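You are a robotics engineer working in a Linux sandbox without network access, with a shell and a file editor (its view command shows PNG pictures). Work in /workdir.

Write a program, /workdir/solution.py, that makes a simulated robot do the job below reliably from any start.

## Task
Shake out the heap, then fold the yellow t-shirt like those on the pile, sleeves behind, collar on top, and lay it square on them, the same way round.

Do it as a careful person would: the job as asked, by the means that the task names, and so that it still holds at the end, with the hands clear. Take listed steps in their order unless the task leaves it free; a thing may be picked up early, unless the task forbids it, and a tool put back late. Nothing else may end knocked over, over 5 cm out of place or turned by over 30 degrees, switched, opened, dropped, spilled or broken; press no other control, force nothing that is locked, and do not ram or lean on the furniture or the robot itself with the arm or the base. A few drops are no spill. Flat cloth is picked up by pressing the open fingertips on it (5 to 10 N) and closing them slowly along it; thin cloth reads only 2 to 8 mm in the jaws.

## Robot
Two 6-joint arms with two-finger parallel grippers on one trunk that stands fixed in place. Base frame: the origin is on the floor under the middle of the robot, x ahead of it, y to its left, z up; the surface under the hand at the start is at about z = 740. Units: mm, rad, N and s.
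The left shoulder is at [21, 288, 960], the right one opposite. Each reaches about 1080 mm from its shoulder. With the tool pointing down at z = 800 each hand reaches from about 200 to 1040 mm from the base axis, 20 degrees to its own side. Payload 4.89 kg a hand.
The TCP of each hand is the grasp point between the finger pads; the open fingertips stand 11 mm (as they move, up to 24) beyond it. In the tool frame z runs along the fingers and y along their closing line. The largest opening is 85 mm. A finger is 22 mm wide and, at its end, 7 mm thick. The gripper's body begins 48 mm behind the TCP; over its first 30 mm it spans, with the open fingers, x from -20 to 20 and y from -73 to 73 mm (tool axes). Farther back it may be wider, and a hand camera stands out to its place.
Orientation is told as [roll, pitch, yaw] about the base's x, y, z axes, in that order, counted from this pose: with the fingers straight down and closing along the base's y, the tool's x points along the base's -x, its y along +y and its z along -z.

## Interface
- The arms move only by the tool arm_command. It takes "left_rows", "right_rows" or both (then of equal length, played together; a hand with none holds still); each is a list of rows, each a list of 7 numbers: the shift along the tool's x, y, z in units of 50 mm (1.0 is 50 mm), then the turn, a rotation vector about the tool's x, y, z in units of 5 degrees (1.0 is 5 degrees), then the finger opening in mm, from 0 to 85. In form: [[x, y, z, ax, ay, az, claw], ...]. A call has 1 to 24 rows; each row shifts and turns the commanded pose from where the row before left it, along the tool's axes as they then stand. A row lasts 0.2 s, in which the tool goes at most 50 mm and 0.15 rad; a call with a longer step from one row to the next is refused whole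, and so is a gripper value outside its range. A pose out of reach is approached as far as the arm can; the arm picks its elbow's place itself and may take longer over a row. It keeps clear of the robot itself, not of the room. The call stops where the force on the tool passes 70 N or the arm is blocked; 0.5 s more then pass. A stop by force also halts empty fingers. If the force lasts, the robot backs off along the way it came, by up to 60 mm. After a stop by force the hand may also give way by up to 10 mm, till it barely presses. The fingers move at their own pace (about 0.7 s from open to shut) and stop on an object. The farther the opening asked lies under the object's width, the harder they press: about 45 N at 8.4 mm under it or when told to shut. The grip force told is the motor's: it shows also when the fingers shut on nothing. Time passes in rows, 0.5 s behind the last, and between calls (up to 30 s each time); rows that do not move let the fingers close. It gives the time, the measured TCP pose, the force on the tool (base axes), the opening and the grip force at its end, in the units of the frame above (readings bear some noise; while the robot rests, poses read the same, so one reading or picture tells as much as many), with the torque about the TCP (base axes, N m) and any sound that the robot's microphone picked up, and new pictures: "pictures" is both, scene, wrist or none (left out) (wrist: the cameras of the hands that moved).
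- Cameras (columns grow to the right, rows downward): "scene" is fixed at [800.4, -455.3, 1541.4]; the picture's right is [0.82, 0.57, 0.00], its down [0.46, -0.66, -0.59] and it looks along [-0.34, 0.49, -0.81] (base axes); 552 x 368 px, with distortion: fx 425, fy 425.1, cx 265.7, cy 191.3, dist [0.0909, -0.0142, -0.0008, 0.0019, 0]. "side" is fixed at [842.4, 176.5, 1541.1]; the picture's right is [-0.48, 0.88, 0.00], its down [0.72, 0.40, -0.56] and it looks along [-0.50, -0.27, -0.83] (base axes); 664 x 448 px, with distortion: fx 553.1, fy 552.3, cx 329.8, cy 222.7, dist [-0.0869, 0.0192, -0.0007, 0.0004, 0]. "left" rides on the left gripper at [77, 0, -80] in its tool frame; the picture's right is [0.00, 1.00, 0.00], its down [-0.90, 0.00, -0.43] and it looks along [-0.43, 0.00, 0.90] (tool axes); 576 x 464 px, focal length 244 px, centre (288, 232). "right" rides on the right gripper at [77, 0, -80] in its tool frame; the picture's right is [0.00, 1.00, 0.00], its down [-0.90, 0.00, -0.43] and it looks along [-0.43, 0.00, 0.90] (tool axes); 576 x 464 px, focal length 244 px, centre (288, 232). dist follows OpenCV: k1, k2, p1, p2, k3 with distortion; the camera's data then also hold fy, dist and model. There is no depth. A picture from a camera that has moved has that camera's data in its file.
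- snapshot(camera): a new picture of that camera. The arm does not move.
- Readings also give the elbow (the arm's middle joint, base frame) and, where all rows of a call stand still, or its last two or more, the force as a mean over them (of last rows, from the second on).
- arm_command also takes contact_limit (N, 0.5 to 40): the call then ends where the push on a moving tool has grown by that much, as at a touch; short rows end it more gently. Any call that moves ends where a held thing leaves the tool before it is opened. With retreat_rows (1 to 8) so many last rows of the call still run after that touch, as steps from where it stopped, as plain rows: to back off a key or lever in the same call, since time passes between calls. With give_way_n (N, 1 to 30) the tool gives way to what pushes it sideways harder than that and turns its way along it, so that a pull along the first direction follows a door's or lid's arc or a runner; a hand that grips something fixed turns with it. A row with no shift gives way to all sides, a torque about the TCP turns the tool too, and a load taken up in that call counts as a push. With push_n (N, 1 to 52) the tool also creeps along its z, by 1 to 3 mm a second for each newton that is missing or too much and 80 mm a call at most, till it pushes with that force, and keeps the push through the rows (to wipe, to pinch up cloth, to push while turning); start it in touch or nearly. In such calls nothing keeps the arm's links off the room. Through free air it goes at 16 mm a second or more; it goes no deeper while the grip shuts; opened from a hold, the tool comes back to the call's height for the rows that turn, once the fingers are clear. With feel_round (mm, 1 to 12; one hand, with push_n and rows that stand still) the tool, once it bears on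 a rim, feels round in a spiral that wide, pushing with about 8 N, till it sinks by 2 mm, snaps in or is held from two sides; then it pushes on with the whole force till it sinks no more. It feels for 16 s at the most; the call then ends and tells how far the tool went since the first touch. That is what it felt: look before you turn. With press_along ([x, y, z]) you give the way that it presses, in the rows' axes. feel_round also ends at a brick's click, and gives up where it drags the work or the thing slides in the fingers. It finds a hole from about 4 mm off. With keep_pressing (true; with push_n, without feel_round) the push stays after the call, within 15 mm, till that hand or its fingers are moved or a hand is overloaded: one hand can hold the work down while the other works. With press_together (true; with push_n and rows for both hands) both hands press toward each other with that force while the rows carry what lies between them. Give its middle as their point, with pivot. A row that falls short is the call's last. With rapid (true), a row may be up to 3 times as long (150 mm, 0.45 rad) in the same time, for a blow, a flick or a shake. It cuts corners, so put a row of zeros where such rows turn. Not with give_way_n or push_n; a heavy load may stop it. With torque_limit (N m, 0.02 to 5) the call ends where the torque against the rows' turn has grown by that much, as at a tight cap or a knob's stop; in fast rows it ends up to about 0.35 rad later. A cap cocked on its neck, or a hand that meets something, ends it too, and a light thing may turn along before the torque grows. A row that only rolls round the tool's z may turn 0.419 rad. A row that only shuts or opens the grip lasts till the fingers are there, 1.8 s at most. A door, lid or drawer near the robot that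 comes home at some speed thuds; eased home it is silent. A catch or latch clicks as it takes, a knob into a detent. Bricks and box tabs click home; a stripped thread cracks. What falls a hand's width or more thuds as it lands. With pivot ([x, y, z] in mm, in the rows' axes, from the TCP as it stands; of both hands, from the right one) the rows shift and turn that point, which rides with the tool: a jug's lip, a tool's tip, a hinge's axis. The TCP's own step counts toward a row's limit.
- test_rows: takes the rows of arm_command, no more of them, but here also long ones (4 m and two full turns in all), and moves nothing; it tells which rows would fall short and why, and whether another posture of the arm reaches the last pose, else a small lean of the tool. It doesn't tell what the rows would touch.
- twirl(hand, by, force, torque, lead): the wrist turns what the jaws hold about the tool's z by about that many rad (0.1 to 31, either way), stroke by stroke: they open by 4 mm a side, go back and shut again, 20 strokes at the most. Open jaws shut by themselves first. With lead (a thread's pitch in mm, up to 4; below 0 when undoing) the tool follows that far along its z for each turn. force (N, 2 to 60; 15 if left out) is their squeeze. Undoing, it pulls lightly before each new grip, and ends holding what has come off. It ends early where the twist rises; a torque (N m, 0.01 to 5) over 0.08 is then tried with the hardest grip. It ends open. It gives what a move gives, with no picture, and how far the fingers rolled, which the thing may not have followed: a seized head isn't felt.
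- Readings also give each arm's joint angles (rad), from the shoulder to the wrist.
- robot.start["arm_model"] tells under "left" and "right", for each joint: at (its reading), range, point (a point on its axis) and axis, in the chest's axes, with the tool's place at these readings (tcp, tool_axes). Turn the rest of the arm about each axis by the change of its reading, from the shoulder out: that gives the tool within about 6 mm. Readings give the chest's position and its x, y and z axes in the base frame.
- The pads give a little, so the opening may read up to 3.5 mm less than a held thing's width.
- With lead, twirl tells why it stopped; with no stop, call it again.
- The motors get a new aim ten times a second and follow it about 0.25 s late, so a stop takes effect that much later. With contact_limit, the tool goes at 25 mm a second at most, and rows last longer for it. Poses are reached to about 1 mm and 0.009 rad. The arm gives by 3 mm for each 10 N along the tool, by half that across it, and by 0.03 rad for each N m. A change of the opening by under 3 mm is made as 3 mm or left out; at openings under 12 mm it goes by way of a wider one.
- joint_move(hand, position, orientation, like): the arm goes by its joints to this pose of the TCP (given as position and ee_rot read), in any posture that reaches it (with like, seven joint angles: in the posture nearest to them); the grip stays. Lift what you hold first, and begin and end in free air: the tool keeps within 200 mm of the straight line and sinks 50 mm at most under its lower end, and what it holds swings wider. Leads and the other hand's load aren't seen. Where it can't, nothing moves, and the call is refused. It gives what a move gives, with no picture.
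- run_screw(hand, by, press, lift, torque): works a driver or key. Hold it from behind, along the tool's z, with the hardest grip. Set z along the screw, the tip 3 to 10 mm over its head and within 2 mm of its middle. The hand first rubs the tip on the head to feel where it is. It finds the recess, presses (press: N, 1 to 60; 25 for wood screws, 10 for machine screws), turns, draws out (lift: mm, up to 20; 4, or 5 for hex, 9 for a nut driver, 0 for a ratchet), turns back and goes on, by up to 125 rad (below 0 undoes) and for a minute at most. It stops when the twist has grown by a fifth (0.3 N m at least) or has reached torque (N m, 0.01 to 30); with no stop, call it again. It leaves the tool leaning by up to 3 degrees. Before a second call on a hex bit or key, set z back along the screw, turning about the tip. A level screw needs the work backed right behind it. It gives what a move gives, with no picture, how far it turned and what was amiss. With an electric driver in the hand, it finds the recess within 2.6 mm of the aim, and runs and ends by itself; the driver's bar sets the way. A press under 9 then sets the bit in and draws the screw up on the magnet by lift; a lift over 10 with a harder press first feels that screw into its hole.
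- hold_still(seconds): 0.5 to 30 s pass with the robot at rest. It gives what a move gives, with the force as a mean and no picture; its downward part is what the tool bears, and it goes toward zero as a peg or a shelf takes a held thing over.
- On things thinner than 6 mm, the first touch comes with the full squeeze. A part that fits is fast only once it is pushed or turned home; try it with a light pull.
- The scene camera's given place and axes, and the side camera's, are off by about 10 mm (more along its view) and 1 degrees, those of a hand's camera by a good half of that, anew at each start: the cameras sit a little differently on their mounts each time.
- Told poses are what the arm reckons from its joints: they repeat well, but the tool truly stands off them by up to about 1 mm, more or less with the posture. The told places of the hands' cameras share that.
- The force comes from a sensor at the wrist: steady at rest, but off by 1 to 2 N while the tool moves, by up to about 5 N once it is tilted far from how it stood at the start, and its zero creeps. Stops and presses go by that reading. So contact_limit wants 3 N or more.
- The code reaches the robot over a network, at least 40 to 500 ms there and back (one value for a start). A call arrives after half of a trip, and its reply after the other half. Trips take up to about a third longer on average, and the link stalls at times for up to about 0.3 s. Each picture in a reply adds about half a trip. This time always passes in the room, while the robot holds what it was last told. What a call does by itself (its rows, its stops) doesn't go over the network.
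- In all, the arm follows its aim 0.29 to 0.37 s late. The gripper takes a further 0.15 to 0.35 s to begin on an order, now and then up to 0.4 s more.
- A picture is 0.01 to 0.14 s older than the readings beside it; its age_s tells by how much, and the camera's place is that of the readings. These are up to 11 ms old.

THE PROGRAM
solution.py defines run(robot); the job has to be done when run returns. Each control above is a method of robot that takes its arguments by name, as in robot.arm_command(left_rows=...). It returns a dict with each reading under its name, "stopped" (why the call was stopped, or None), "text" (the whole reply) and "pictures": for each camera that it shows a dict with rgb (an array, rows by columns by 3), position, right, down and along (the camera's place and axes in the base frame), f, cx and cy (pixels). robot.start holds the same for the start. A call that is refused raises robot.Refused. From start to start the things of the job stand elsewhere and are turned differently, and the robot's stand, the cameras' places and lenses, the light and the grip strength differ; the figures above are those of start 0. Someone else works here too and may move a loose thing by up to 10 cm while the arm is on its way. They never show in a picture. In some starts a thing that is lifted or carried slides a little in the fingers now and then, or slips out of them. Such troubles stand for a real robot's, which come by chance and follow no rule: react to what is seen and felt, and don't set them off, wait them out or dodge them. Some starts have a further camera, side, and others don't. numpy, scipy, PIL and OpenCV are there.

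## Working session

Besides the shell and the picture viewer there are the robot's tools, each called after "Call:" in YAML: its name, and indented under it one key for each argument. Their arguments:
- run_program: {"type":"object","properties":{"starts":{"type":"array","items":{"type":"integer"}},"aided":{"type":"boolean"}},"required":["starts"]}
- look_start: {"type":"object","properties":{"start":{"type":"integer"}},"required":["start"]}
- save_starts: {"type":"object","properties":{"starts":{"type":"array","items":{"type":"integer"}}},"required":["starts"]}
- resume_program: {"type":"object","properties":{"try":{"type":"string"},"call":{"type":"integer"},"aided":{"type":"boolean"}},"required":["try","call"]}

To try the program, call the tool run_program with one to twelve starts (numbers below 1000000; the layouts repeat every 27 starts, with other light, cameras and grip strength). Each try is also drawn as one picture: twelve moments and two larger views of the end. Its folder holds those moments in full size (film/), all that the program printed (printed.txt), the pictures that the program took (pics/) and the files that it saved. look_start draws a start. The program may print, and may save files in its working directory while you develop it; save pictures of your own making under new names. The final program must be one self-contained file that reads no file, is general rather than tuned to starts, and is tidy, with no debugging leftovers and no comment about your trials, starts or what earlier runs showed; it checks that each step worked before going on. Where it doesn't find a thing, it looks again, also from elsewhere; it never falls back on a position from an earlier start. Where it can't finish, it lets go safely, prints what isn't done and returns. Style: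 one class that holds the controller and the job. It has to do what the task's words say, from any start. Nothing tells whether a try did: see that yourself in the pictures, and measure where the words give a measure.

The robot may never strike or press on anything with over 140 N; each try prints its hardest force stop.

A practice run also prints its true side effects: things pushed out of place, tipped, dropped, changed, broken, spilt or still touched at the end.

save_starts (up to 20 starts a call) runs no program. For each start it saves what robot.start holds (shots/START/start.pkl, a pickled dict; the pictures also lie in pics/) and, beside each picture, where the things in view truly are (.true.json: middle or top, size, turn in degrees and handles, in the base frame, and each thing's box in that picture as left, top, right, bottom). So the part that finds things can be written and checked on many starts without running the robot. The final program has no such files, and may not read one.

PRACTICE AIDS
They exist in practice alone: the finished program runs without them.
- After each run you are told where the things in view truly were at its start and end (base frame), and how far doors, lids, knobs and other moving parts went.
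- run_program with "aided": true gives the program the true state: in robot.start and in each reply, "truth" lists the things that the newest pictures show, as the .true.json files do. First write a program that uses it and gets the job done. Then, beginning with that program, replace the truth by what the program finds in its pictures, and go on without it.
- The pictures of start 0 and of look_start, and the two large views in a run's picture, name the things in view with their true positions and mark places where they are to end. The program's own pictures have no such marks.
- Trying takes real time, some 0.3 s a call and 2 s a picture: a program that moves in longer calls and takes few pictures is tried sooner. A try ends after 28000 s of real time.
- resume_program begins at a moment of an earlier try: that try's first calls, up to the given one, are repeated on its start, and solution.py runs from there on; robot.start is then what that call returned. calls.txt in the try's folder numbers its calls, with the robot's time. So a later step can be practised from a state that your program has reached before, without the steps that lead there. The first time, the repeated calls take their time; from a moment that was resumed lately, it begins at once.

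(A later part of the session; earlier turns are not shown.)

```bash
cd /workdir; sed -n 420,900p src/main.py
```

```text
                elif opening:
                    pose[6] = max(pose[6], opening)
                ways[hand] = [pose]
            try:
                self.command({hand: path[:24]
                              for hand, path in self.in_rows(ways, 30, 0.14).items()})
            except (RuntimeError, self.robot.Refused) as trouble:
                print('While letting go:', trouble)

    # ------------------------------------------------------------------ planning

    def postures(self, hand, track):
        """The ways that a hand may lean at each station, cheapest first, or None."""
        fingers = to_world(track[1, [0, 1, 3]], [(0, JAW / 2), (0, -JAW / 2)])
        if track[1, 7] == PRESSED and self.from_edges(fingers).min() < 2 * self.reserve:
            return None
        track = track.copy()
        outward = heading(track[0, :2] - BASE[hand][:2])
        track[:, 3] += outward + wrap(track[0, 3] - outward) - track[0, 3]
        rolls = (abs(LEANS[:, 1]) < 1e-6) & (length(LEANS) < 0.7)
        station, lean = np.nonzero((track[:, 7:] > PRESSED) | rolls)
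        poses = track[station, :7]
        poses[:, 4:6] += turned(LEANS[lean], poses[:, 3])
        poses[:, 2] += np.maximum(0, finger_dip(poses) - finger_dip(track)[station])
        margins, balls = self.arm(hand, poses)
        costs = (length(LEANS[lean]) / np.maximum(track[station, 7], 0.35)) ** 2
        costs += np.maximum(0, 1 - margins / 25)
        usable = (margins > self.reserve) & (length(poses[:, 4:6]) < 1.2)
        choices = []
        for index in range(len(track)):
            found = np.flatnonzero(usable & (station == index))
            if not len(found):
                return None
            found = found[np.argsort(costs[found])[:16]]
            choices.append((costs[found], poses[found], balls[found]))
        return choices

    def pair_up(self, choices):
        """The cheapest postures, station by station, that keep the arms apart."""
        total, poses = 0, []
        for station in zip(*choices):
            costs, picks = station[0][0], [0] * len(station)
            if len(station) == 2:
                (own, _, balls), (other, _, others) = station
                costs = own[:1] + other[:1]
                if self.gaps(balls[:1], others[:1])[0, 0] < 30:
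                    gaps = self.gaps(balls, others)
                    costs = own[:, None] + other + np.maximum(0, 1 - gaps / 30)
                    costs[gaps < 4] = np.inf
                    picks = np.unravel_index(costs.argmin(), costs.shape)
            total += costs.min()
            if total == np.inf:
                return np.inf, None
            poses.append([choice[1][pick] for choice, pick in zip(station, picks)])
        return total, np.array(poses).transpose(1, 0, 2)

    def arrange(self, tracks, turns=2, hands=None):
        """Share tracks out to the hands, each turned as suits it best: (cost, plan)."""
        best = (np.inf, None)
        for order in [hands] if hands else itertools.permutations(HANDS, len(tracks)):
            options = []
            for hand, track in zip(order, tracks):
                found = []
                for turn in np.arange(turns) * 2 * np.pi / turns:
                    choices = self.postures(hand, track + np.eye(8)[3] * turn)
                    if choices:
                        extra = 1.5 * np.sin(turn) ** 2
                        found.append((sum(c[0][0] for c in choices) + extra, extra, choices))
                options.append(sorted(found, key=lambda option: option[0])[:3])
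                if not found:
                    break
            for option in itertools.product(*options):
                least, extra, choices = zip(*option)
                if sum(least) < best[0]:
                    cost, poses = self.pair_up(choices)
                    if cost + sum(extra) < best[0] and self.is_clear(dict(zip(order, poses))):
                        best = (cost + sum(extra), dict(zip(order, poses)))
        return best

    @staticmethod
    def track(start, way, stations):
        """A track along `way`; each station is (distance, height, lean, opening, freedom)."""
        distance, height, lean, opening, freedom = np.array(stations, float).T
        return np.c_[start + np.outer(distance, way), TABLE + height,
                     np.full(len(height), heading(np.array(way)) + np.pi / 2),
                     -np.outer(lean, way), opening, freedom]

    @staticmethod
    def placed(frame, tracks):
        tracks = np.array(tracks)
        tracks[..., :2] = to_world(frame, tracks[..., :2])
        tracks[..., 3] += frame[2]
        tracks[..., 4:6] = turned(tracks[..., 4:6], frame[2])
        return tracks

    @staticmethod
    def pick_up(floor=0, opening=JAW):
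        return [(0, CRUISE, 0, opening, PRESSED), (0, floor + 5, 0, opening, PRESSED)]

    @staticmethod
    def put_down(distance, floor=0, sweep=SWEEP):
        return [(distance, floor + 11, LAND_LEAN, 0, LANDING),
                (distance + sweep, floor + 6, 0, 22, LANDING),
                (distance + sweep, floor + CRUISE, 0, 22, FREE)]

    def fold_track(self, start, way, distance, floor, sweep=SWEEP):
        """Take an edge over a low arc and put it down that far along `way`."""
        arc = [(distance * along, 8 + floor * along + distance * up, LAND_LEAN * along, 0, FREE)
               for along, up in ARC]
        return self.track(start, way, self.pick_up() + arc + self.put_down(distance, floor, sweep))

    def flap_track(self, point):
        """A track in the shirt's frame that folds this point of a side over onto the back."""
        beyond = abs(point[1]) - self.pile['size'][1] / 2
        slack, floor = (SLEEVE_SLACK, 10) if point[0] > LENGTH / 2 else (HEM_SLACK, 4)
        return self.fold_track(point, (0, -np.sign(point[1])), max(2 * beyond - slack, beyond), floor)

    def side_fold(self, side):
        return np.array([self.flap_track(point * (1, side)) for point in (HEM_CORNER, CUFF)])

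    def top_fold(self, shoulders=SHOULDERS, hems=SHOULDERS * (0, 1)):
        """Tracks in the shirt's frame that bring the shoulders over onto the hem."""
        starts = shoulders - (SHOULDER_INSET, 0)
        ways = hems - (SHOULDER_BEYOND, 0) - starts
        return np.array([self.fold_track(start, way / length(way), length(way), 8, SHOULDER_SWEEP)
                         for start, way in zip(starts, ways)])

    def packet_frame(self, frame):
        """Where the top fold will leave the folded shirt."""
        return np.r_[to_world(frame, (LENGTH / 2 - 30, 0)), frame[2] + np.pi]

    def lay_tracks(self, offsets, drop):
        """Tracks in the frame of the held edge that lay hanging cloth out behind the hands."""
        stations = [(-drop - 20, drop, 0, 0, FREE), (90 - drop, drop + 30, 0, 0, FREE),
                    (-drop / 2, drop * 0.46, 0.1, 0, FREE), (-70, 48, LAND_LEAN, 0, FREE)]
        return np.array([self.track((0, offset), (-1, 0), stations + self.put_down(-15))
                         for offset in offsets])

    def lifted(self, grips, onward, spin):
        """Put before `onward` the stations that pinch at `grips` and turn by `spin` on the way."""
        start, end = grips[:, :2].mean(0), onward[:, 0, :2].mean(0)
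        tracks = []
        for grip, rest in zip(grips, onward):
            way = direction(grip[2])
            rise = rest[0, 2] - TABLE
            track = self.track(grip[:2], way, self.pick_up(*grip[3:]) + [
                (0, max(rise * up, grip[3] + 90), 0, 0, FREE) for up in (0.3, 0.8, 1, 1)])
            for station, part in zip(track[2:], (0, 0.25, 0.5, 0.75)):
                station[:2] = start + (end - start) * part
                station[:2] += turned(grip[:2] - start, spin * part)
                station[3] += spin * part
            rest = rest.copy()
            rest[:, 3] = track[0, 3] + spin
            tracks.append(np.vstack([track, rest]))
        return np.array(tracks)

    @staticmethod
    def scoop(frame):
        """Stages that work a finger in under a corner of the folded shirt and grip it."""
        slant = (SCOOP_JAW / 2 + 7) * np.sin(SCOOP_LEAN) - 2
        return np.c_[np.tile(frame, (4, 1)), [
            (SCOOP_RUN, CRUISE, SCOOP_JAW), (SCOOP_RUN, slant, SCOOP_JAW), (0, slant, SCOOP_JAW),
            (0, 13, 0)]]

    def climb(self, side, goal):
        """Stages that draw the folded shirt cornerwise up onto the pile and leave it there."""
        top = self.pile['top'] - TABLE
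        stages = [(*to_world(goal, DIAGONALS[side] * part), goal[2], 0, top + above, 0)
                  for part, above in CLIMB]
        return np.array(stages + [(*goal, back, top + above, 30) for back, above in RETREAT])

    def corner_tips(self, grip, stages):
        """Where the fingertips are at each stage, and which way they point."""
        _, side, skew, _ = grip
        pointing = stages[:, 2] - side * skew
        hold = (SCOOP_INSET, side * (self.pile['size'][1] / 2 - SCOOP_INSET))
        return to_world(stages[:, :3], hold) - stages[:, 3:4] * direction(pointing), pointing

    def slanted(self, grip, stages):
        """Poses for these stages, as near the usual slant as is in reach: (cost, poses)."""
        hand, roll = grip[0], grip[3]
        tips, pointing = self.corner_tips(grip, stages)
        yaws = pointing + roll * np.pi / 2
        outward = heading(tips[0] - BASE[hand][:2])
        yaws += outward + wrap(yaws[0] - outward) - yaws[0]
        poses = np.c_[tips, TABLE + stages[:, 4], yaws, 0 * tips, stages[:, 5]]
        weights = np.select([stages[:, 5] == SCOOP_JAW, stages[:, 5] > 0], [20, 0.3], 1)
        costs = np.full(len(stages), np.inf)
        for slants in (SLANTS[:1], SLANTS):
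            todo = np.flatnonzero(costs > 0)
            trials = np.tile(poses[todo], (len(slants), 1, 1))
            trials[..., 4:6] = turned(slants[:, None], pointing[todo])
            margins = self.arm(hand, trials.reshape(-1, 7))[0].reshape(len(slants), -1)
            extra = np.outer((((slants - SLANTS[0]) / (0.45, 0.3)) ** 2).sum(1), weights[todo])
            extra = np.where(margins < -6, np.inf, extra + np.maximum(0, 0.2 - margins / 30))
            costs[todo], poses[todo] = extra.min(0), trials[extra.argmin(0), range(len(todo))]
            if not costs.any():
                break
        return costs.sum(), poses

    @staticmethod
    def grip_cost(grip):
        return CORNER_COSTS[grip[1]] + SKEW_COST * (grip[2] - SCOOP_SKEWS[0]) ** 2

    def stacking_grips(self):
        """The grips that reach the pile, with their costs, best first."""
        costs = []
        for grip in itertools.product(HANDS, (1, -1), SCOOP_SKEWS, (1, -1)):
            cost, poses = self.slanted(grip, self.climb(grip[1], self.pile['frame']))
            if cost < np.inf and self.is_clear({grip[0]: poses}):
                costs.append((cost + self.grip_cost(grip), grip))
        corners = [[entry for entry in sorted(costs) if entry[1][:2] == corner][:8]
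                   for corner in itertools.product(HANDS, (1, -1))]
        return sorted(entry for entries in corners for entry in entries
                      if entry[0] < min(costs)[0] + 10)

    def ways_to_pile(self, hand, side, frame, goal):
        """Ways to drag the folded shirt by its corner from frame to goal, with their costs."""
        size = self.pile['size']
        half = np.array([size[0] / 2, 0])
        first, last = [np.r_[to_world(end, half), end[2]] for end in (frame, goal)]
        knots = np.linspace(first, last, 4) + np.zeros((4000, 1, 1))
        spins = wrap(last[2] - first[2]) + 2 * np.pi * self.random.integers(-1, 2, len(knots))
        knots[..., 2] = first[2] + np.outer(spins, np.linspace(0, 1, 4))
        knots[:, 1:3] += (self.random.normal(size=(len(knots), 2, 3)) * (170, 170, 0.9)
                          * self.random.uniform(0.1, 1, (len(knots), 1, 1)))
        shares = [np.interp(np.linspace(0, 3, 16), range(4), row) for row in np.eye(4)]
        ways = np.einsum('nkd,ks->nsd', knots[abs(spins) < 4.5], shares)
        steps = turned(np.diff(ways[..., :2], axis=1), -ways[:, 1:, 2])
        pushes = np.maximum(0, steps @ DIAGONALS[side] / length(DIAGONALS[side]))
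        ways[..., :2] = to_world(ways, -half)
        outline = dotted([np.array([(0, 1), (2, 1), (2, -1), (0, -1), (0, 1)]) * size / 2], 100)
        points = to_world(ways[:, :, None], outline)
        room = np.minimum(self.from_edges(points) + 15, self.from_pile(points) - 10)[:, 1:-1]
        room = room.min((1, 2))
        wrists = length(to_world(ways, (-130, side * 170)) - BASE[hand][:2])
        costs = (length(np.diff(points, axis=1)).mean(2) + PUSH_COST * pushes).sum(1) / 200
        costs += (np.maximum(0, np.maximum(wrists - 880, 220 - wrists)) / 150).sum(1)
        costs += np.maximum(0, 1 - room / 25)
        order = [index for index in np.argsort(costs) if room[index] > 0][:25]
        return zip(costs[order], ways[order, 1:-1])

    def plan_stacking(self, frame, goal):
        """One hand scoops up a corner, drags it behind the pile and draws it up: (cost, plan)."""
        start, top = self.scoop(frame), self.pile['top'] - TABLE
        grips = [(cost + self.slanted(grip, start)[0], grip) for cost, grip in self.pile['grips']]
        best = (np.inf, None)
        for hand, side in dict.fromkeys(grip[:2] for least, grip in grips if least < np.inf):
            end = self.climb(side, goal)
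            for effort, way in self.ways_to_pile(hand, side, frame, end[0, :3]):
                end[:, 2] = way[-1, 2] + wrap(goal[2] - way[-1, 2])
                way = np.c_[way, np.zeros((len(way), 3))]
                for least, grip in grips:
                    if grip[:2] == (hand, side) and effort + least < best[0]:
                        tips, pointing = self.corner_tips(grip, way)
                        apart = self.from_pile(tips - 60 * direction(pointing))
                        way[:, 4] = np.interp(apart, (55, 110), (top + 12, 13))
                        cost, poses = self.slanted(grip, np.vstack([start, way, end]))
                        cost += effort + self.grip_cost(grip)
                        if cost < best[0] and self.is_clear({hand: poses}):
                            best = (cost, {hand: poses})
        return best

    def plan_side(self, frame, tracks):
        """Plan a side fold for both hands at once, or else its first pinch: (cost, plan)."""
        tracks = self.placed(frame, tracks)
        cost, plan = self.arrange(tracks)
        if cost > SOLO_COST:
            costs, plans = zip(*[self.arrange([track]) for track in tracks])
            if SOLO_COST + sum(costs) < cost:
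                return SOLO_COST + sum(costs), plans[0]
        return cost, plan

    def side_cost(self, frame, side):
        return self.plan_side(frame, self.side_fold(side))[0]

    def top_cost(self, frame, fold):
        """How awkward this top fold is in this frame, and the scooping up after it."""
        cost = self.arrange(self.placed(frame, fold))[0]
        if cost == np.inf:
            return cost
        scoop, best = self.scoop(self.packet_frame(frame)), np.inf
        for extra, grip in self.pile['grips']:
            extra -= self.pile['grips'][0][0]
            if extra < best:
                best = min(best, extra + self.slanted(grip, scoop)[0])
        overhang = -self.from_edges(to_world(frame, [(-40, 70), (-40, -70)])).min()
        return cost + best + max(0, overhang / 12)

    def folding_cost(self, frame, limit=np.inf, tries=150):
        """How awkward it is to fold a shirt that lies flat in this frame."""
        cost = sum(self.side_cost(frame, side) for side in (1, -1))
        return cost + self.plan_slide(frame, self.top_fold(), tries)[0] if cost < limit else np.inf

    @staticmethod
    def strain(frames, tracks, orders=(HANDS, HANDS[::-1])):
        """A rough measure, for each frame, of how far from easy reach these tracks lie."""
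        points = to_world(frames[:, None, None], tracks[..., :2])
        return np.min([sum((((length(points[:, k] - BASE[hand][:2]) - 620) / 260) ** 4).mean(1)
                           for k, hand in enumerate(order)) for order in orders], 0)

    def room_for(self, frames, outline):
        points = to_world(frames[:, None], dotted([[*outline, outline[0]]], 90))
        return np.minimum(self.from_edges(points), self.from_pile(points) - 30).min(1)

    def plan_slide(self, frame, fold, tries=150):
        """Where to slide the strip, if anywhere, to ease the top fold: (cost, goal, plan)."""
        best = (self.top_cost(frame, fold), frame, None)
        if best[0] < SLIDE_COST + 2:
            return best
        half, presses = self.pile['size'][1] / 2, np.array([(28, 0), (LENGTH - 45, 0)])
        outline = [(0, half), (LENGTH, half), (LENGTH, -half), (0, -half)]
        shifts = np.array([-270, -210, -160, -120, -90, -60, -30, 0])
        shifts = np.union1d(shifts, -shifts)
        moves = np.stack(np.meshgrid(shifts, shifts, np.radians(range(-100, 101, 10))), -1)
        moves[..., :2] = turned(moves[..., :2], frame[2])
        middle = np.r_[to_world(frame, (LENGTH / 2, 0)), frame[2]]
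        ways = middle + moves.reshape(-1, 1, 3) * np.linspace(0, 1, 5)[:, None]
        ways[..., :2] = to_world(ways, (-LENGTH / 2, 0))
        ways = ways[self.from_pile(to_world(ways[:, -1:], fold[:, -1, :2])).min(1) > 28]
        for stage in (4, 3, 2, 1):
            ways = ways[self.room_for(ways[:, stage], outline) > 8 * stage - 27]
        steps = to_frame(frame, to_world(ways[:, -1:], presses)) - presses
        sizes = SLIDE_COST + length(steps).max(1) / 80
        for index in np.argsort(sizes + self.strain(ways[:, -1], fold[:, [1, 5]]))[:tries]:
            way = ways[index, [0, 0, 1, 2, 3, 4, 4]]
            if sizes[index] > best[0]:
                continue
            cost = sizes[index] + self.top_cost(way[-1], fold)
            if cost < best[0]:
                extra, plan = self.plan_presses(way, presses, steps[index])
                if cost + extra / 2 < best[0]:
                    best = (cost + extra / 2, way[-1], plan)
        return best

    def plan_presses(self, way, presses, steps):
        """Both hands slide the strip, or one alone if the other end only trails: (cost, plan)."""
        heights = TABLE + np.array([CRUISE, 12, 12, 12, 12, 12, 110])
        tracks = [np.c_[to_world(way, press), heights, way[:, 2], np.tile((0, 0, 12, 0.6), (7, 1))]
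                  for press in presses]
        cost, plan = self.arrange(tracks, 4)
        lead = int(steps[:, 0].sum() > 0)
        if plan is None and abs(steps[1 - lead, 1]) < 20 and np.subtract(*abs(steps[lead])) > 0:
            cost, plan = self.arrange([tracks[lead]], 4)
            cost += SLIDE_COST
        return cost, plan

    def plan_lay(self, grips, flips, by_hem, to_fold):
        """Choose hands for the grips and a place to lay the shirt out that suits the next step."""
        span = length(grips[0, :2] - grips[-1, :2]) if by_hem else CUFF_SPAN
        offsets = np.array([0.5, -0.5] if len(grips) == 2 else [0]) * span
        drop = LENGTH + 25 if by_hem else 410
        lays = [self.lay_tracks(offsets * (-1 if flip else 1), drop) for flip in flips]
        outline = FLAT_OUTLINE if by_hem else [(0, 215), (340, 170), (340, -170), (0, -215)]
        ends = [(0, 140), CUFF] if by_hem else [(265, 140), (0, CUFF[1])]
        hem, cuffs = [np.array([self.track((along, side * across), (1, 0), self.pick_up())
                                for side in (1, -1)]) for along, across in ends]
        frames = np.stack(np.meshgrid(np.arange(210, 1100, 25), np.arange(-700, 800, 25),
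                                      np.arange(36) * np.pi / 18), -1).reshape(-1, 3)
        frames = frames[self.from_edges(frames[:, :2]) > 15]
        frames = frames[self.room_for(frames, np.minimum(outline, LENGTH - 25)) > 10]
        cramped = np.maximum(0, 1 - self.room_for(frames, outline) / 50) * 3
        if to_fold:
            later = sum(np.minimum(self.strain(frames, tracks[:, [1, 5]]), cap) for tracks, cap in (
                (self.side_fold(1), SOLO_COST), (self.side_fold(-1), SOLO_COST),
                (self.top_fold(), 2 * SLIDE_COST)))
        else:
            strains = np.sort([self.strain(frames, hem, [order])
                               for order in (HANDS, HANDS[::-1])], 0)
            later = strains[0] + np.minimum([strains[1], self.strain(frames, cuffs)], SLIDE_COST).sum(0)

        def next_cost(frame, limit):
            """The cost of the next step, with reach in reserve as the shirt lands a little off."""
            self.reserve = RESERVE
            if to_fold:
                cost = self.folding_cost(frame, limit, 6)
            else:
                one, other = sorted(self.arrange(self.placed(frame, hem), 2, order)[0]
                                    for order in (HANDS, HANDS[::-1]))
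                cost = 2 * one + min(2 * other, 2 * SLIDE_COST)
                cost += min(self.arrange(self.placed(frame, cuffs), 8)[0], 2 * SLIDE_COST)
            self.reserve = 0
            return cost

        best = (np.inf, None)
        for hands in itertools.permutations(HANDS, len(grips)):
            effort, pinch = self.arrange([self.track(grip[:2], direction(grip[2]), self.pick_up())
                                          for grip in grips], 2 if by_hem else 8, hands)
            if pinch is None:
                continue
            held = grips.copy()
            held[:, 2] = [track[0, 3] - np.pi / 2 for track in pinch.values()]
            ranks = np.array([cramped + later + self.strain(frames, lay[:, [0, 4]], [hands]) / 2
                              for lay in lays])
            ranks += self.random.uniform(0, 1.5, ranks.shape)
            found = 0
            for flat in np.argsort(ranks, axis=None)[:300]:
                which, index = np.unravel_index(flat, ranks.shape)
                onward = self.placed(frames[index], lays[which])
                line = heading(onward[0, 0, :2] - onward[-1, 0, :2])
                tracks = self.lifted(held, onward, wrap(line - heading(held[0, :2] - held[-1, :2])))
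                cost, plan = self.arrange(tracks, 2, hands)
                found += plan is not None
                cost = cost / 2 + cramped[index]
                if cost < best[0]:
                    cost += next_cost(frames[index], best[0] - cost)
                if cost < best[0]:
                    best = (cost, dict(plan=plan, tracks=tracks, frame=frames[index], cost=cost))
                if found > 40 and best[1]:
                    break
        return best[1]

    # ------------------------------------------------------------------ seeing

    def picture(self, hand):
        """A picture from a hand's camera, white-balanced, with the fingers blanked out."""
        shot = self.robot.snapshot(camera=hand)
        self.state = shot if hand + '_position' in shot else self.state
        return self.view(hand, shot['pictures'][hand])

    @staticmethod
    def view(hand, picture):
        colour = picture['rgb'].astype(np.float32)
        clear = cv2.fillPoly(np.ones(colour.shape[:2], np.uint8), [FINGERS_IN_PICTURE], 0)
        top = colour.max(2)
        pale = colour[(clear > 0) & (colour.min(2) > 0.78 * top) & (top > 110) & (top < 250)]
        if len(pale) > 500:
            colour /= np.median(pale / pale.mean(1, keepdims=True), 0)
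        colour[clear == 0] = np.nan
        return dict(hand=hand, colour=colour, clear=clear, focal=picture['f'],
                    grey=cv2.cvtColor(picture['rgb'], cv2.COLOR_RGB2GRAY),
                    middle=np.array([picture['cx'], picture['cy']]),
                    position=np.array(picture['position'], float),
                    axes=np.c_[picture['right'], picture['down'], picture['along']])

    @staticmethod
    def mounted(view, mount):
        """The camera's place and axes once the error of its mount is taken out."""
        return (view['position'] + view['axes'] @ mount[:3] * 5,
                view['axes'] @ Rotation.from_rotvec(mount[3:] * 0.008).as_matrix())

    def pixels(self, view, points, height):
        position, axes = self.mounted(view, self.mounts[view['hand']])
        rays = (np.insert(points, 2, height, axis=-1) - position) @ axes
        depth = np.maximum(rays[..., 2:], 1)
        return (rays[..., :2] / depth * view['focal'] + view['middle']).clip(-9999, 9999)

    def from_above(self, views, grid, height):
        """What each view shows on a level grid; NaN where it cannot see."""
        return np.array([
            cv2.remap(view['colour'], self.pixels(view, grid, height).astype(np.float32), None,
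                      cv2.INTER_LINEAR, borderValue=(np.nan,) * 3) for view in views])

    @staticmethod
    def hue_and_strength(colour):
        hsv = cv2.cvtColor(np.nan_to_num(colour).astype(np.float32) / 255, cv2.COLOR_RGB2HSV)
        return hsv[..., 0], hsv[..., 1] * (hsv[..., 2] > 0.12)

    def calibrate(self, views):
        """Find how the hand cameras sit, from features that several views share."""
        sift, features = cv2.SIFT_create(500, contrastThreshold=0.015), []
        for view in views:
            spots, descriptors = sift.detectAndCompute(view['grey'], view['clear'])
            rays = (np.array([spot.pt for spot in spots]) + 0.25 - view['middle']) / view['focal']
            rays = np.c_[rays, np.ones(len(rays))]
            features.append((rays / length(rays)[:, None], descriptors))
        matches = np.array([
            (i, j, *features[i][0][a.queryIdx], *features[j][0][a.trainIdx])
            for i, j in itertools.combinations(range(len(views)), 2)
            for a, b in cv2.BFMatcher().knnMatch(features[i][1], features[j][1], 2)
            if a.distance < 0.72 * b.distance])
        first, second = matches[:, :2].astype(int).T

        def misses(mounts):
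            mounts = dict(zip(HANDS, mounts.reshape(2, 6)))
            places, axes = map(np.array, zip(*[self.mounted(v, mounts[v['hand']]) for v in views]))
            a = np.einsum('nij,nj->ni', axes[first], matches[:, 2:5])
            b = np.einsum('nij,nj->ni', axes[second], matches[:, 5:])
            base = places[second] - places[first]
            scale = np.hypot(length(np.cross(base, a)), length(np.cross(base, b)))
            return views[0]['focal'] * (base * np.cross(a, b)).sum(1) / scale
```

```bash
cd /workdir; sed -n 900,1430p src/main.py
```

```text
            return views[0]['focal'] * (base * np.cross(a, b)).sum(1) / scale

        mounts = np.zeros(12)
        for limit, scale in ((14, 2), (3, 0.7), (1.5, 0.5)):
            keep = abs(misses(mounts)) < limit
            mounts = least_squares(lambda m: np.r_[misses(m)[keep], 0.5 * m], mounts,
                                   loss='cauchy', f_scale=scale).x
        self.mounts = dict(zip(HANDS, mounts.reshape(2, 6)))

    def find_table(self, grid, layers, inside):
        """Fit a rectangle to the edges that all views see in the same place at table height."""
        light = np.log(layers.mean(3) + 10)
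        fall = np.stack([np.nan_to_num(np.nanmedian(np.roll(light, 1, k) - np.roll(light, -1, k), 0))
                         for k in (2, 1)], -1)
        edge = length(fall) > 0.04
        points, weights = grid[edge] - inside, np.minimum(length(fall[edge]) / 0.12, 1)
        normals = fall[edge] / length(fall[edge])[:, None]

        def votes(angle, allowed=True):
            use = (normals @ direction(angle) > 0.94) & allowed
            counts = np.histogram(points[use] @ direction(angle), np.arange(40, 1600, 5),
                                  weights=weights[use])[0]
            return np.convolve(counts, np.ones(3), 'same')

        quarters = np.arange(4) * np.pi / 2
        angles = quarters + max(np.radians(np.arange(0, 90, 0.5)),
                                key=lambda a: sum(votes(a + q).max() for q in quarters))
        outward, distance = direction(angles), np.full(4, 1600.0)
        for k in (0, 1, 2, 3) * 2:
            between = (points @ outward[[k - 1, k - 3]].T < distance[[k - 1, k - 3]]).all(1)
            count = votes(angles[k], between)
            distance[k] = 42.5 + 5 * count.argmax() if count.max() > 120 else 1600
        self.edges = np.c_[outward, distance + outward @ inside]
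        shoulders = np.array([BASE[hand][:2] for hand in HANDS])
        self.walls = self.edges[self.edges[:, 2] > (outward @ shoulders.T).max(1) + 260]

    def survey(self, views):
        """Find the table and, roughly, the pile and the heap. Gives the pile's place or None."""
        self.calibrate(views)
        grid = grid_around((700, 0), 1100, 5.0)
        layers = self.from_above(views, grid, TABLE)
        hue, strength = self.hue_and_strength(np.nanmedian(layers, 0))

        def densest(mask):
            share = cv2.blur(mask.astype(np.float32), (36, 36))
            return grid.reshape(-1, 2)[share.argmax()] if share.max() > 0.12 else None

        pile = densest((abs(hue - BLUE) < 30) & (strength > 0.2))
        if pile is not None:
            self.find_table(grid, layers, pile)
            self.shirt_place = densest((strength > 0.28) & (self.from_edges(grid) > 10)
                                       & (length(grid - pile) > 230))
        return pile

    def look_around(self):
        """Look over the room with both hands until the pile and the heap are found."""
        views = [self.view(hand, self.robot.start['pictures'][hand]) for hand in HANDS]
        middle = (self.pose['left'][1] + self.pose['right'][1]) / 2
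        for shift in (0, -200, 200):
            across = dict(left=min(middle + shift + 220, 450), right=middle + shift - 220)
            across['right'] = min(across['right'], across['left'] - 400)
            for x, z, yaw, lean in ((520, 1156, 0, 0), (560, 1156, 0.87, 0.26),
                                    (560, 1156, -0.87, 0.26), (590, 1000, 0, -0.35)):
                self.travel({hand: np.r_[x, across[hand], z, yaw, lean * direction(yaw), 85]
                             for hand in HANDS})
                self.robot.hold_still(seconds=0.5)
                views += [self.picture(hand) for hand in HANDS]
            pile = self.survey(views)
            if pile is not None and self.shirt_place is not None and self.find_pile(pile):
                return
        raise RuntimeError('the heap and the pile were not both found')

    def look_at(self, place):
        """Two views of this place from above, taken from opposite sides."""
        options = []
        for hand in HANDS:
            away = place - BASE[hand][:2]
            for far in (770, 660, 550):
                spot = BASE[hand][:2] + direction(heading(away)) * np.clip(length(away), 430, far)
                track = np.array([np.r_[spot - 60 * direction(yaw), TABLE + 370, yaw, 0, 0, 85, 0.3]
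                                  for yaw in heading(away) + np.array([-1, 1]) * np.pi / 2])
                cost, plan = self.arrange([track], 1, (hand,))
                options.append((cost + length(spot - place) / 50 + length(away) / 1000, plan))
        plan = min(options, key=lambda option: option[0])[1]
        if plan is None:
            raise RuntimeError('there is no room to look from')
        (hand, poses), = plan.items()
        views = []
        for pose in sorted(poses, key=lambda pose: abs(pose[3] - self.pose[hand][3])):
            self.travel({hand: pose})
            self.state = self.robot.hold_still(seconds=0.5)
            self.read_poses()
            views.append(self.picture(hand))
        return views

    def coloured(self, views, grid, heights, least):
        """Where all views see coloured cloth at all these heights, and the colours at the last."""
        mask = np.ones(grid.shape[:2], bool)
        for height in heights:
            layers = self.from_above(views, grid, height)
            for layer in layers:
                strong = (self.hue_and_strength(layer)[1] > least).astype(np.uint8)
                strong = cv2.morphologyEx(strong, cv2.MORPH_CLOSE, PALE_BAND)
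                mask &= (strong > 0) | np.isnan(layer[..., 0])
        colour = np.nanmean(layers, 0)
        return mask & ~np.isnan(colour[..., 0]), colour

    @staticmethod
    def blob(mask, telling):
        """The piece of the mask that has most of the telling cells, with its holes filled."""
        mask = ndimage.binary_opening(ndimage.binary_closing(mask, iterations=2), iterations=1)
        pieces = ndimage.label(mask)[0]
        counts = np.bincount(pieces[telling & mask], minlength=2)
        return ndimage.binary_fill_holes(pieces == counts.argmax()) if counts.max() > 300 else None

    def find_pile(self, place, beside=None):
        for _ in range(3):
            pile = self.measure_pile(self.look_at(place), place, beside)
            if pile is None:
                return False
            middle = to_world(pile['frame'], (pile['size'][0] / 2, 0))
            if length(middle - place) < 110:
                self.pile = pile
                pile['grips'] = self.stacking_grips()
                return True
            place = middle
        return False

    def measure_pile(self, views, place, beside):
        """The pile's height, size and frame, leaving out a shape that lies beside it."""
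        grid = grid_around(place, 300, CELL)
        on_table = self.from_edges(grid) > 0
        if beside:
            on_table &= self.depth(beside, grid.reshape(-1, 2)).reshape(on_table.shape) < -12

        def footprint(top):
            mask, colour = self.coloured(views, grid, (TABLE + 6, top), 0.13)
            hue, strength = self.hue_and_strength(colour)
            return self.blob(mask & on_table, abs(hue - BLUE) < 25), hue

        mask = footprint(TABLE + 30)[0]
        if mask is None:
            return None

        def mismatch(height):
            layers = self.from_above(views, grid[mask][None, ::5], height)
            tints = layers / layers.sum(-1, keepdims=True)
            return np.nanmean(abs(tints[0] - tints[1]))

        top = min(np.arange(TABLE + 10, TABLE + 130, 2), key=mismatch)
        mask, hue = footprint(top - 6)
        if mask is None:
            return None
        middle, sides, angle = cv2.minAreaRect(grid[mask].astype(np.float32))
        angle = np.radians(angle) + (np.pi / 2 if sides[1] > sides[0] else 0)
        plain = grid[mask & (abs(hue - BLUE) < 15)].mean(0) - middle
        angle += np.pi * (plain @ direction(angle) < 0)
        cells = turned(grid[mask], -angle)
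        low, high = np.percentile(cells, 0.3, axis=0) - 4, np.percentile(cells, 99.7, axis=0) + 4
        frame = np.r_[turned((low[0], (low[1] + high[1]) / 2), angle), angle]
        return dict(frame=frame, size=high - low, top=top)

    def measure_shirt(self, views, place, height):
        """The shape of the shirt at this height over the table, or None."""
        grid = grid_around(place, 440, CELL)
        mask, colour = self.coloured(views, grid, (TABLE + height,), 0.21)
        hue, _ = self.hue_and_strength(colour)
        yellow = abs(hue - YELLOW) < 12
        mask &= (self.from_edges(grid) > 5 + height / 2) | yellow
        apart = self.from_pile(grid)
        mask &= apart > 18 if TABLE + height < self.pile['top'] else apart < 45
        mask = self.blob(mask, yellow)
        if mask is None:
            return None
        depth = ndimage.distance_transform_edt(mask) - ndimage.distance_transform_edt(~mask)
        return dict(cells=grid[mask], printed=(abs(hue - YELLOW) > 22)[mask], origin=grid[0, 0],
                    depth=ndimage.gaussian_filter(depth, 1) * CELL, colour=colour)

    def find_shirt(self, height=3):
        """Look where the shirt should be and, failing that, all round there."""
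        places = [self.shirt_place] + [self.shirt_place + 330 * direction(angle)
                                       for angle in np.arange(6) * np.pi / 3]
        for place in places:
            for _ in range(3 * int(self.from_edges(place) > -50)):
                shape = self.measure_shirt(self.look_at(place), place, height)
                if shape is None:
                    break
                self.shirt_place = (shape['cells'].min(0) + shape['cells'].max(0)) / 2
                if length(self.shirt_place - place) < 90:
                    return shape
                place = self.shirt_place
        raise RuntimeError('the shirt is not to be seen')

    @staticmethod
    def depth(shape, points):
        """How far these points lie inside the shape."""
        cells = (points - shape['origin']) / CELL
        return ndimage.map_coordinates(shape['depth'], cells.T[::-1], order=1, mode='nearest')

    def fit(self, shape, edges, frame):
        """Move the frame until these edges lie on the outline: (frame, each point's miss)."""
        points, unit = dotted(edges, 10), np.array([1, 1, 1 / 150])
        result = least_squares(
            lambda x: self.depth(shape, to_world(frame + x * unit, points)), np.full(3, 0.5),
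            loss='soft_l1', f_scale=3, diff_step=None, max_nfev=40)
        return frame + result.x * unit, abs(result.fun)

    @staticmethod
    def corners(shape):
        hull = cv2.convexHull(shape['cells'].astype(np.float32))
        return cv2.approxPolyDP(hull, 9, True)[:, 0].astype(float)

    @staticmethod
    def print_share(shape, frame, along, half_width):
        a, u = to_frame(frame, shape['cells']).T
        inside = (a > along[0]) & (a < along[1]) & (abs(u) < half_width)
        return shape['printed'][inside].mean() if inside.any() else 1.0

    def find_hem(self, shape):
        """The frame of a plain, straight edge as wide as the shirt with square corners, or None."""
        best = (6.5, None)
        for a, b in itertools.permutations(self.corners(shape), 2):
            frame = np.r_[(a + b) / 2, heading(b - a) + np.pi / 2]
            if abs(length(b - a) - 2 * HALF_WIDTH) > 50:
                continue
            if to_frame(frame, shape['cells'])[:, 0].min() < -30:
                continue
            frame, misses = self.fit(shape, HEM_EDGES, frame)
            if misses.mean() < best[0] and self.print_share(shape, frame, (5, 50), 140) < 0.05:
                best = (misses.mean(), frame)
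        return best[1]

    @staticmethod
    def farthest(cells, way, among):
        """The middle of the cells, among these, that lie farthest that way."""
        cells = cells[among]
        if not len(cells):
            raise RuntimeError('the shirt is not shaped as expected')
        reach = cells @ (np.array(way) / length(np.array(way)))
        return cells[reach > reach.max() - 3].mean(0)

    def cuffs(self, shape, frame):
        cells = to_frame(frame, shape['cells'])
        return np.array([self.farthest(cells, (0.3, side), cells[:, 0] > 0.55 * cells[:, 0].max())
                         for side in (1, -1)])

    # ------------------------------------------------------------------ the job

    def shake_and_lay(self, lay, stretch):
        """Lift the shirt, draw it taut, shake it and lay it out."""
        plan, hands = lay['plan'], tuple(lay['plan'])
        if not self.pinch(plan):
            return False
        self.glide({hand: plan[hand][2:5 if stretch else 7] for hand in hands})
        if stretch and all(self.holds(hand) for hand in hands):
            plan = self.draw_taut(lay)
        if stretch:
            self.glide({hand: plan[hand][5:7] for hand in hands})
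        self.glide({hand: plan[hand][[7, 7, 6, 6] * SHAKES] for hand in hands}, 140, 0.42,
                   rapid=True)
        self.state = self.robot.hold_still(seconds=SETTLE)
        self.shirt_place = to_world(lay['frame'], (190, 0))
        return self.set_down({hand: plan[hand][8:] for hand in hands}, 40)

    def draw_taut(self, lay):
        """Move the hands apart until the cloth pulls, and give the plan for that width."""
        hands, tracks = tuple(lay['plan']), np.array(list(lay['plan'].values()))
        middles = tracks[..., :2].mean(0)

        def spread(width):
            wide = tracks.copy()
            away = tracks[..., :2] - middles
            wide[:, 4:, :2] = (middles + away / length(away)[..., None] * width / 2)[:, 4:]
            upright = lay['tracks'].copy()
            upright[..., [0, 1, 3]] = wide[..., [0, 1, 3]]
            return self.arrange(upright, 1, hands)[1] or dict(zip(hands, wide))

        if length(tracks[0, 4, :2] - tracks[1, 4, :2]) < CUFF_SPAN:
            self.glide({hand: track[4:5] for hand, track in spread(CUFF_SPAN).items()}, 6, 0.02,
                       contact_limit=3)
        return spread(length(self.pose['left'][:2] - self.pose['right'][:2]) - 8)

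    def lies_face_up(self, shape, frame):
        return self.print_share(shape, frame, (110, 160), 70) > 0.4

    def hang_by_hem(self, shape, frame):
        cells = to_frame(frame, shape['cells'])
        grips = []
        for side in (1, -1):
            across = self.farthest(cells, (0, side), cells[:, 0] < 20)[1] - side * HEM_HOLD
            edge = self.farthest(cells, (-1, 0), abs(cells[:, 1] - across) < 10)[0]
            grips.append(np.r_[to_world(frame, (edge + HEM_INSET, across)), frame[2], 0, JAW])
        grips, flips = np.array(grips), [self.lies_face_up(shape, frame)]
        lay = self.plan_lay(grips, flips, True, True) or self.plan_lay(grips, flips, True, False)
        return lay is not None and self.shake_and_lay(lay, False) is not None

    def hang_by(self, shape, points, flips):
        """Shake the shirt out by these points of its outline, if they are in reach."""
        inward = heading(shape['cells'].mean(0) - np.array(points))
        grips = np.c_[points + CORNER_INSET * direction(inward), inward,
                      np.tile((0, JAW), (len(points), 1))]
        lay = self.plan_lay(grips, flips, False, False)
        return lay is not None and self.shake_and_lay(lay, len(points) == 2) is not None

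    def hang_by_cuffs(self, shape, frame):
        return self.hang_by(shape, to_world(frame, self.cuffs(shape, frame)[::-1]),
                            [self.lies_face_up(shape, frame)])

    def hang_by_corners(self, shape, fresh):
        """Shake the shirt out by the best pair of corners in reach, or else by one corner."""
        for points in self.corner_pairs(shape, fresh)[:6] + list(self.corners(shape)[:, None]):
            if self.hang_by(shape, points, [False, True][:len(points)]):
                return
        raise RuntimeError('the shirt is out of reach')

    def corner_pairs(self, shape, fresh):
        """Pairs of corners: the farthest apart for a fresh heap, later on neighbouring ones."""
        pairs = [np.array(pair) for pair in itertools.combinations(self.corners(shape), 2)]
        spans = np.array([length(a - b) for a, b in pairs])
        middle = shape['cells'].mean(0)
        merit = np.array([length(pair - middle).sum() for pair in pairs]) + spans
        if not fresh:
            merit += self.random.uniform(0, 80, len(pairs)) - 3 * np.maximum(0, spans - 360)
            merit -= [250 * shape['printed'][cdist(pair, shape['cells']).min(0) < 35].mean()
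                      for pair in pairs]
        return [pairs[k] for k in np.argsort(-merit) if spans[k] > 130]

    def body_lies_flat(self, shape, frame):
        frame, misses = self.fit(shape, BODY_EDGES, frame)
        cells = to_frame(frame, shape['cells'])
        top = self.farthest(cells, (1, 0), abs(cells[:, 1]) < 90)
        return (misses.mean() < 5 and top[0] > LENGTH - 22 and shape['printed'].mean() < 0.02)

    def shake_out(self, fresh):
        """Shake the shirt out until it lies flat on its front: (shape, frame)."""
        done = []
        for _ in range(MAX_LAYS):
            shape = self.find_shirt()
            frame = self.find_hem(shape)
            if frame is not None and self.body_lies_flat(shape, frame):
                frame = self.fit(shape, BODY_EDGES, frame)[0]
                cuffs = self.cuffs(shape, frame)
                if self.folding_cost(frame) < np.inf and abs(cuffs[:, 1]).min() > HALF_WIDTH + 18:
                    return shape, frame
            ways = [self.hang_by_hem, self.hang_by_cuffs] if frame is not None else []
            if ways and (done[-3:] == [ways[0]] * 3
                         or self.lies_face_up(shape, frame) and ways[1] not in done[-1:]):
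                ways.reverse()
            done.append(next((way for way in ways if way(shape, frame)), None))
            if done[-1] is None:
                self.hang_by_corners(shape, fresh and len(done) == 1)
        raise RuntimeError('the shirt would not lie flat')

    def fold(self, plan):
        if plan is None:
            raise RuntimeError('a fold is out of reach')
        if not self.pinch(plan):
            return False
        self.set_down({hand: track[2:] for hand, track in plan.items()})
        return True

    def follow(self, frame, edges, height):
        """Find the shirt near this frame and fit these edges to it: (shape, frame)."""
        self.shirt_place = to_world(frame, (LENGTH / 2, 0))
        shape = self.find_shirt(height)
        return shape, self.fit(shape, [edges], frame)[0]

    def follow_strip(self, frame):
        half = self.pile['size'][1] / 2
        return self.follow(frame, [(370, half), (0, half), (0, -half), (370, -half)], 8)

    def flaps(self, shape, frame, side):
        """Tracks for what still juts out on this side: hem corner and cuff, or else the rest."""
        cells = to_frame(frame, shape['cells'])
        edge = self.farthest(cells, (0, side), abs(cells[:, 0] - HEM_CORNER[0]) < 10)[1]
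        cuff = self.cuffs(shape, frame)[int(side < 0)] - (4, side * CUFF_INSET)
        rest = self.farthest(cells, (0, side), cells[:, 0] > HEM_CORNER[0])
        for points in ([(HEM_CORNER[0], edge), cuff], [rest]):
            tracks = [self.flap_track(point) for point in points
                      if side * point[1] > self.pile['size'][1] / 2 + JUT]
            if tracks:
                return tracks
        return None

    def fold_sides(self, shape, frame):
        """Fold both sides with their sleeves onto the back, which leaves a strip."""
        sides = sorted((1, -1), key=lambda side: self.side_cost(frame, side))
        for side, other in zip(sides, (HALF_WIDTH + 1, self.pile['size'][1] / 2 + 2)):
            edges = [(0, side * 60), (0, -side * other), (220, -side * other)]
            for _ in range(MAX_PINCHES):
                tracks = self.flaps(shape, frame, side)
                if tracks is None:
                    break
                self.fold(self.plan_side(frame, tracks)[1])
                shape, frame = self.follow(frame, edges, 4)
        half = self.pile['size'][1] / 2
        return shape, self.fit(shape, [[(370, half), (0, half), (0, -half), (370, -half)]], frame)[0]

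    def strip_ends(self, shape, frame):
        """Where to hold the strip's shoulders, and the points of the hem that they belong on."""
        cells = to_frame(frame, shape['cells'])
        upper, lower = [
            np.array([self.farthest(cells, (0, side), abs(cells[:, 0] - along) < 8)[1]
                      for side in (1, -1)]) for along in (LENGTH - 55, 25)]
        half = np.clip((upper[0] - upper[1]) / 2 - SHOULDER_HOLD, 64, 84)
        return [np.array([(self.farthest(cells, (way, 0), abs(cells[:, 1] - across) < 6)[0], across)
                          for across in edges.mean() + np.array([half, -half])])
                for way, edges in ((1, upper), (-1, lower))]

    def fold_top(self, shape, frame):
        """Fold the collar end over, which leaves the front on top. Gives the fold's frame."""
        for tries in range(5):
            fold = self.top_fold(*self.strip_ends(shape, frame))
            _, goal, plan = self.plan_slide(frame, fold)
            if plan and tries < 3:
                self.slide(plan)
                frame = goal
            elif self.fold(self.arrange(self.placed(frame, fold))[1]):
                return self.packet_frame(frame)
            shape, frame = self.follow_strip(frame)
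        raise RuntimeError('the shoulders could not be pinched')

    def find_packet(self, frame):
        """The shape, the frame and the size of the folded shirt that lies near this frame."""
        self.shirt_place = to_world(frame, (self.pile['size'][0] / 2, 0))
        shape, half = self.find_shirt(20), self.pile['size'][1] / 2
        frame = self.fit(shape, [[(180, half), (0, half), (0, -half), (180, -half)]], frame)[0]
        low, high = np.percentile(to_frame(frame, shape['cells']), (2, 98), axis=0)
        return shape, frame, (high - low) / 0.96

    def shows_front(self, shape, frame):
        """Whether the print lies next to the fold and the plain collar end beyond it."""
        return (self.print_share(shape, frame, (30, 120), 65) > 0.8
                and self.print_share(shape, frame, (192, 205), 55) < 0.35)

    def pile_middle(self):
        return to_world(self.pile['frame'], (self.pile['size'][0] / 2, 0))

    def look_on_pile(self):
        """The shape of the shirt if it lies on the pile, else None."""
        place = self.pile_middle()
        shape = self.measure_shirt(self.look_at(place), place, self.pile['top'] - TABLE + 28)
        if shape is None:
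            return None
        plain = shape['cells'][~shape['printed']]
        return shape if (self.from_pile(plain) < 0).sum() * CELL ** 2 > 6000 else None

    def lies_square_on_pile(self):
        shape = self.look_on_pile()
        if shape is None:
            return False
        size, frame = self.pile['size'], self.pile['frame']
        low, high = np.percentile(to_frame(frame, shape['cells']), (0.3, 99.7), axis=0)
        over = np.array([(0, -size[1] / 2) - low, high - size * (1, 0.5)])
        worst = np.minimum(abs(over).max(0), abs(over.sum(0)))
        return worst.max() < TOLERANCE and self.shows_front(shape, frame)

    def stack(self, frame, strict):
        """Draw the folded shirt up onto the pile."""
        for _ in range(3):
            shape, frame, size = self.find_packet(frame)
            if strict and not (abs(size - self.pile['size']).max() < TOLERANCE
                               and self.shows_front(shape, frame)):
                raise RuntimeError('the shirt is not folded neatly')
            if not self.find_pile(self.pile_middle(), shape):
                raise RuntimeError('the pile is not to be seen')
            spare = np.clip(self.pile['size'][0] - size[0], -10, 24)
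            goal = np.r_[to_world(self.pile['frame'], (spare / 2, 0)), self.pile['frame'][2]]
            plan = self.plan_stacking(frame, goal)[1]
            if plan is None:
                raise RuntimeError('the pile is out of reach')
            (hand, poses), = plan.items()
            self.travel({hand: poses[0]})
            self.glide({hand: poses[1:2]})
            self.glide({hand: poses[2:3]}, 10)
            self.glide({hand: poses[3:4]})
            if self.holds(hand):
                self.glide({hand: poses[4:-len(RETREAT)]}, 30)
                self.glide({hand: poses[-len(RETREAT):][:1]})
                self.glide({hand: poses[1 - len(RETREAT):]}, 30)
                return
            self.glide({hand: poses[2::-1]})
        raise RuntimeError('the folded shirt could not be gripped')

    def clear_pile(self):
        """Take a shirt that lies badly on the pile off it again."""
        for _ in range(3):
            shape = self.look_on_pile()
            if shape is None:
                break
            plain = shape['cells'][~shape['printed']][::7]
            plain = plain[np.argsort(-(cdist(plain, plain) < 30).sum(1))[:len(plain) // 3:12]]
            for point in plain[:6]:
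                grip = np.r_[point, self.pile['frame'][2], self.pile['top'] - TABLE + 25, JAW]
                lay = self.plan_lay(grip[None], [False], False, False)
                if lay:
                    self.shake_and_lay(lay, False)
                    break
        self.find_pile(self.pile_middle())

    def attempt(self, number):
        if self.pile is None:
            self.look_around()
        else:
            self.clear_pile()
        strip = self.fold_sides(*self.shake_out(number == 0))
        self.stack(self.fold_top(*strip), number < MAX_ATTEMPTS - 1)
        done = self.lies_square_on_pile()
        self.travel({})
        if not done:
            raise RuntimeError('the shirt does not lie square on the pile')

    def run(self):
        for number in range(MAX_ATTEMPTS):
            try:
                self.attempt(number)
                return
            except (RuntimeError, self.robot.Refused) as trouble:
                print('Starting over:' if number < MAX_ATTEMPTS - 1 else 'Not done:', trouble)
                self.let_go()


def run(robot):
    with warnings.catch_warnings():
        warnings.simplefilter('ignore', RuntimeWarning)
        ShirtFolder(robot).run()
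```

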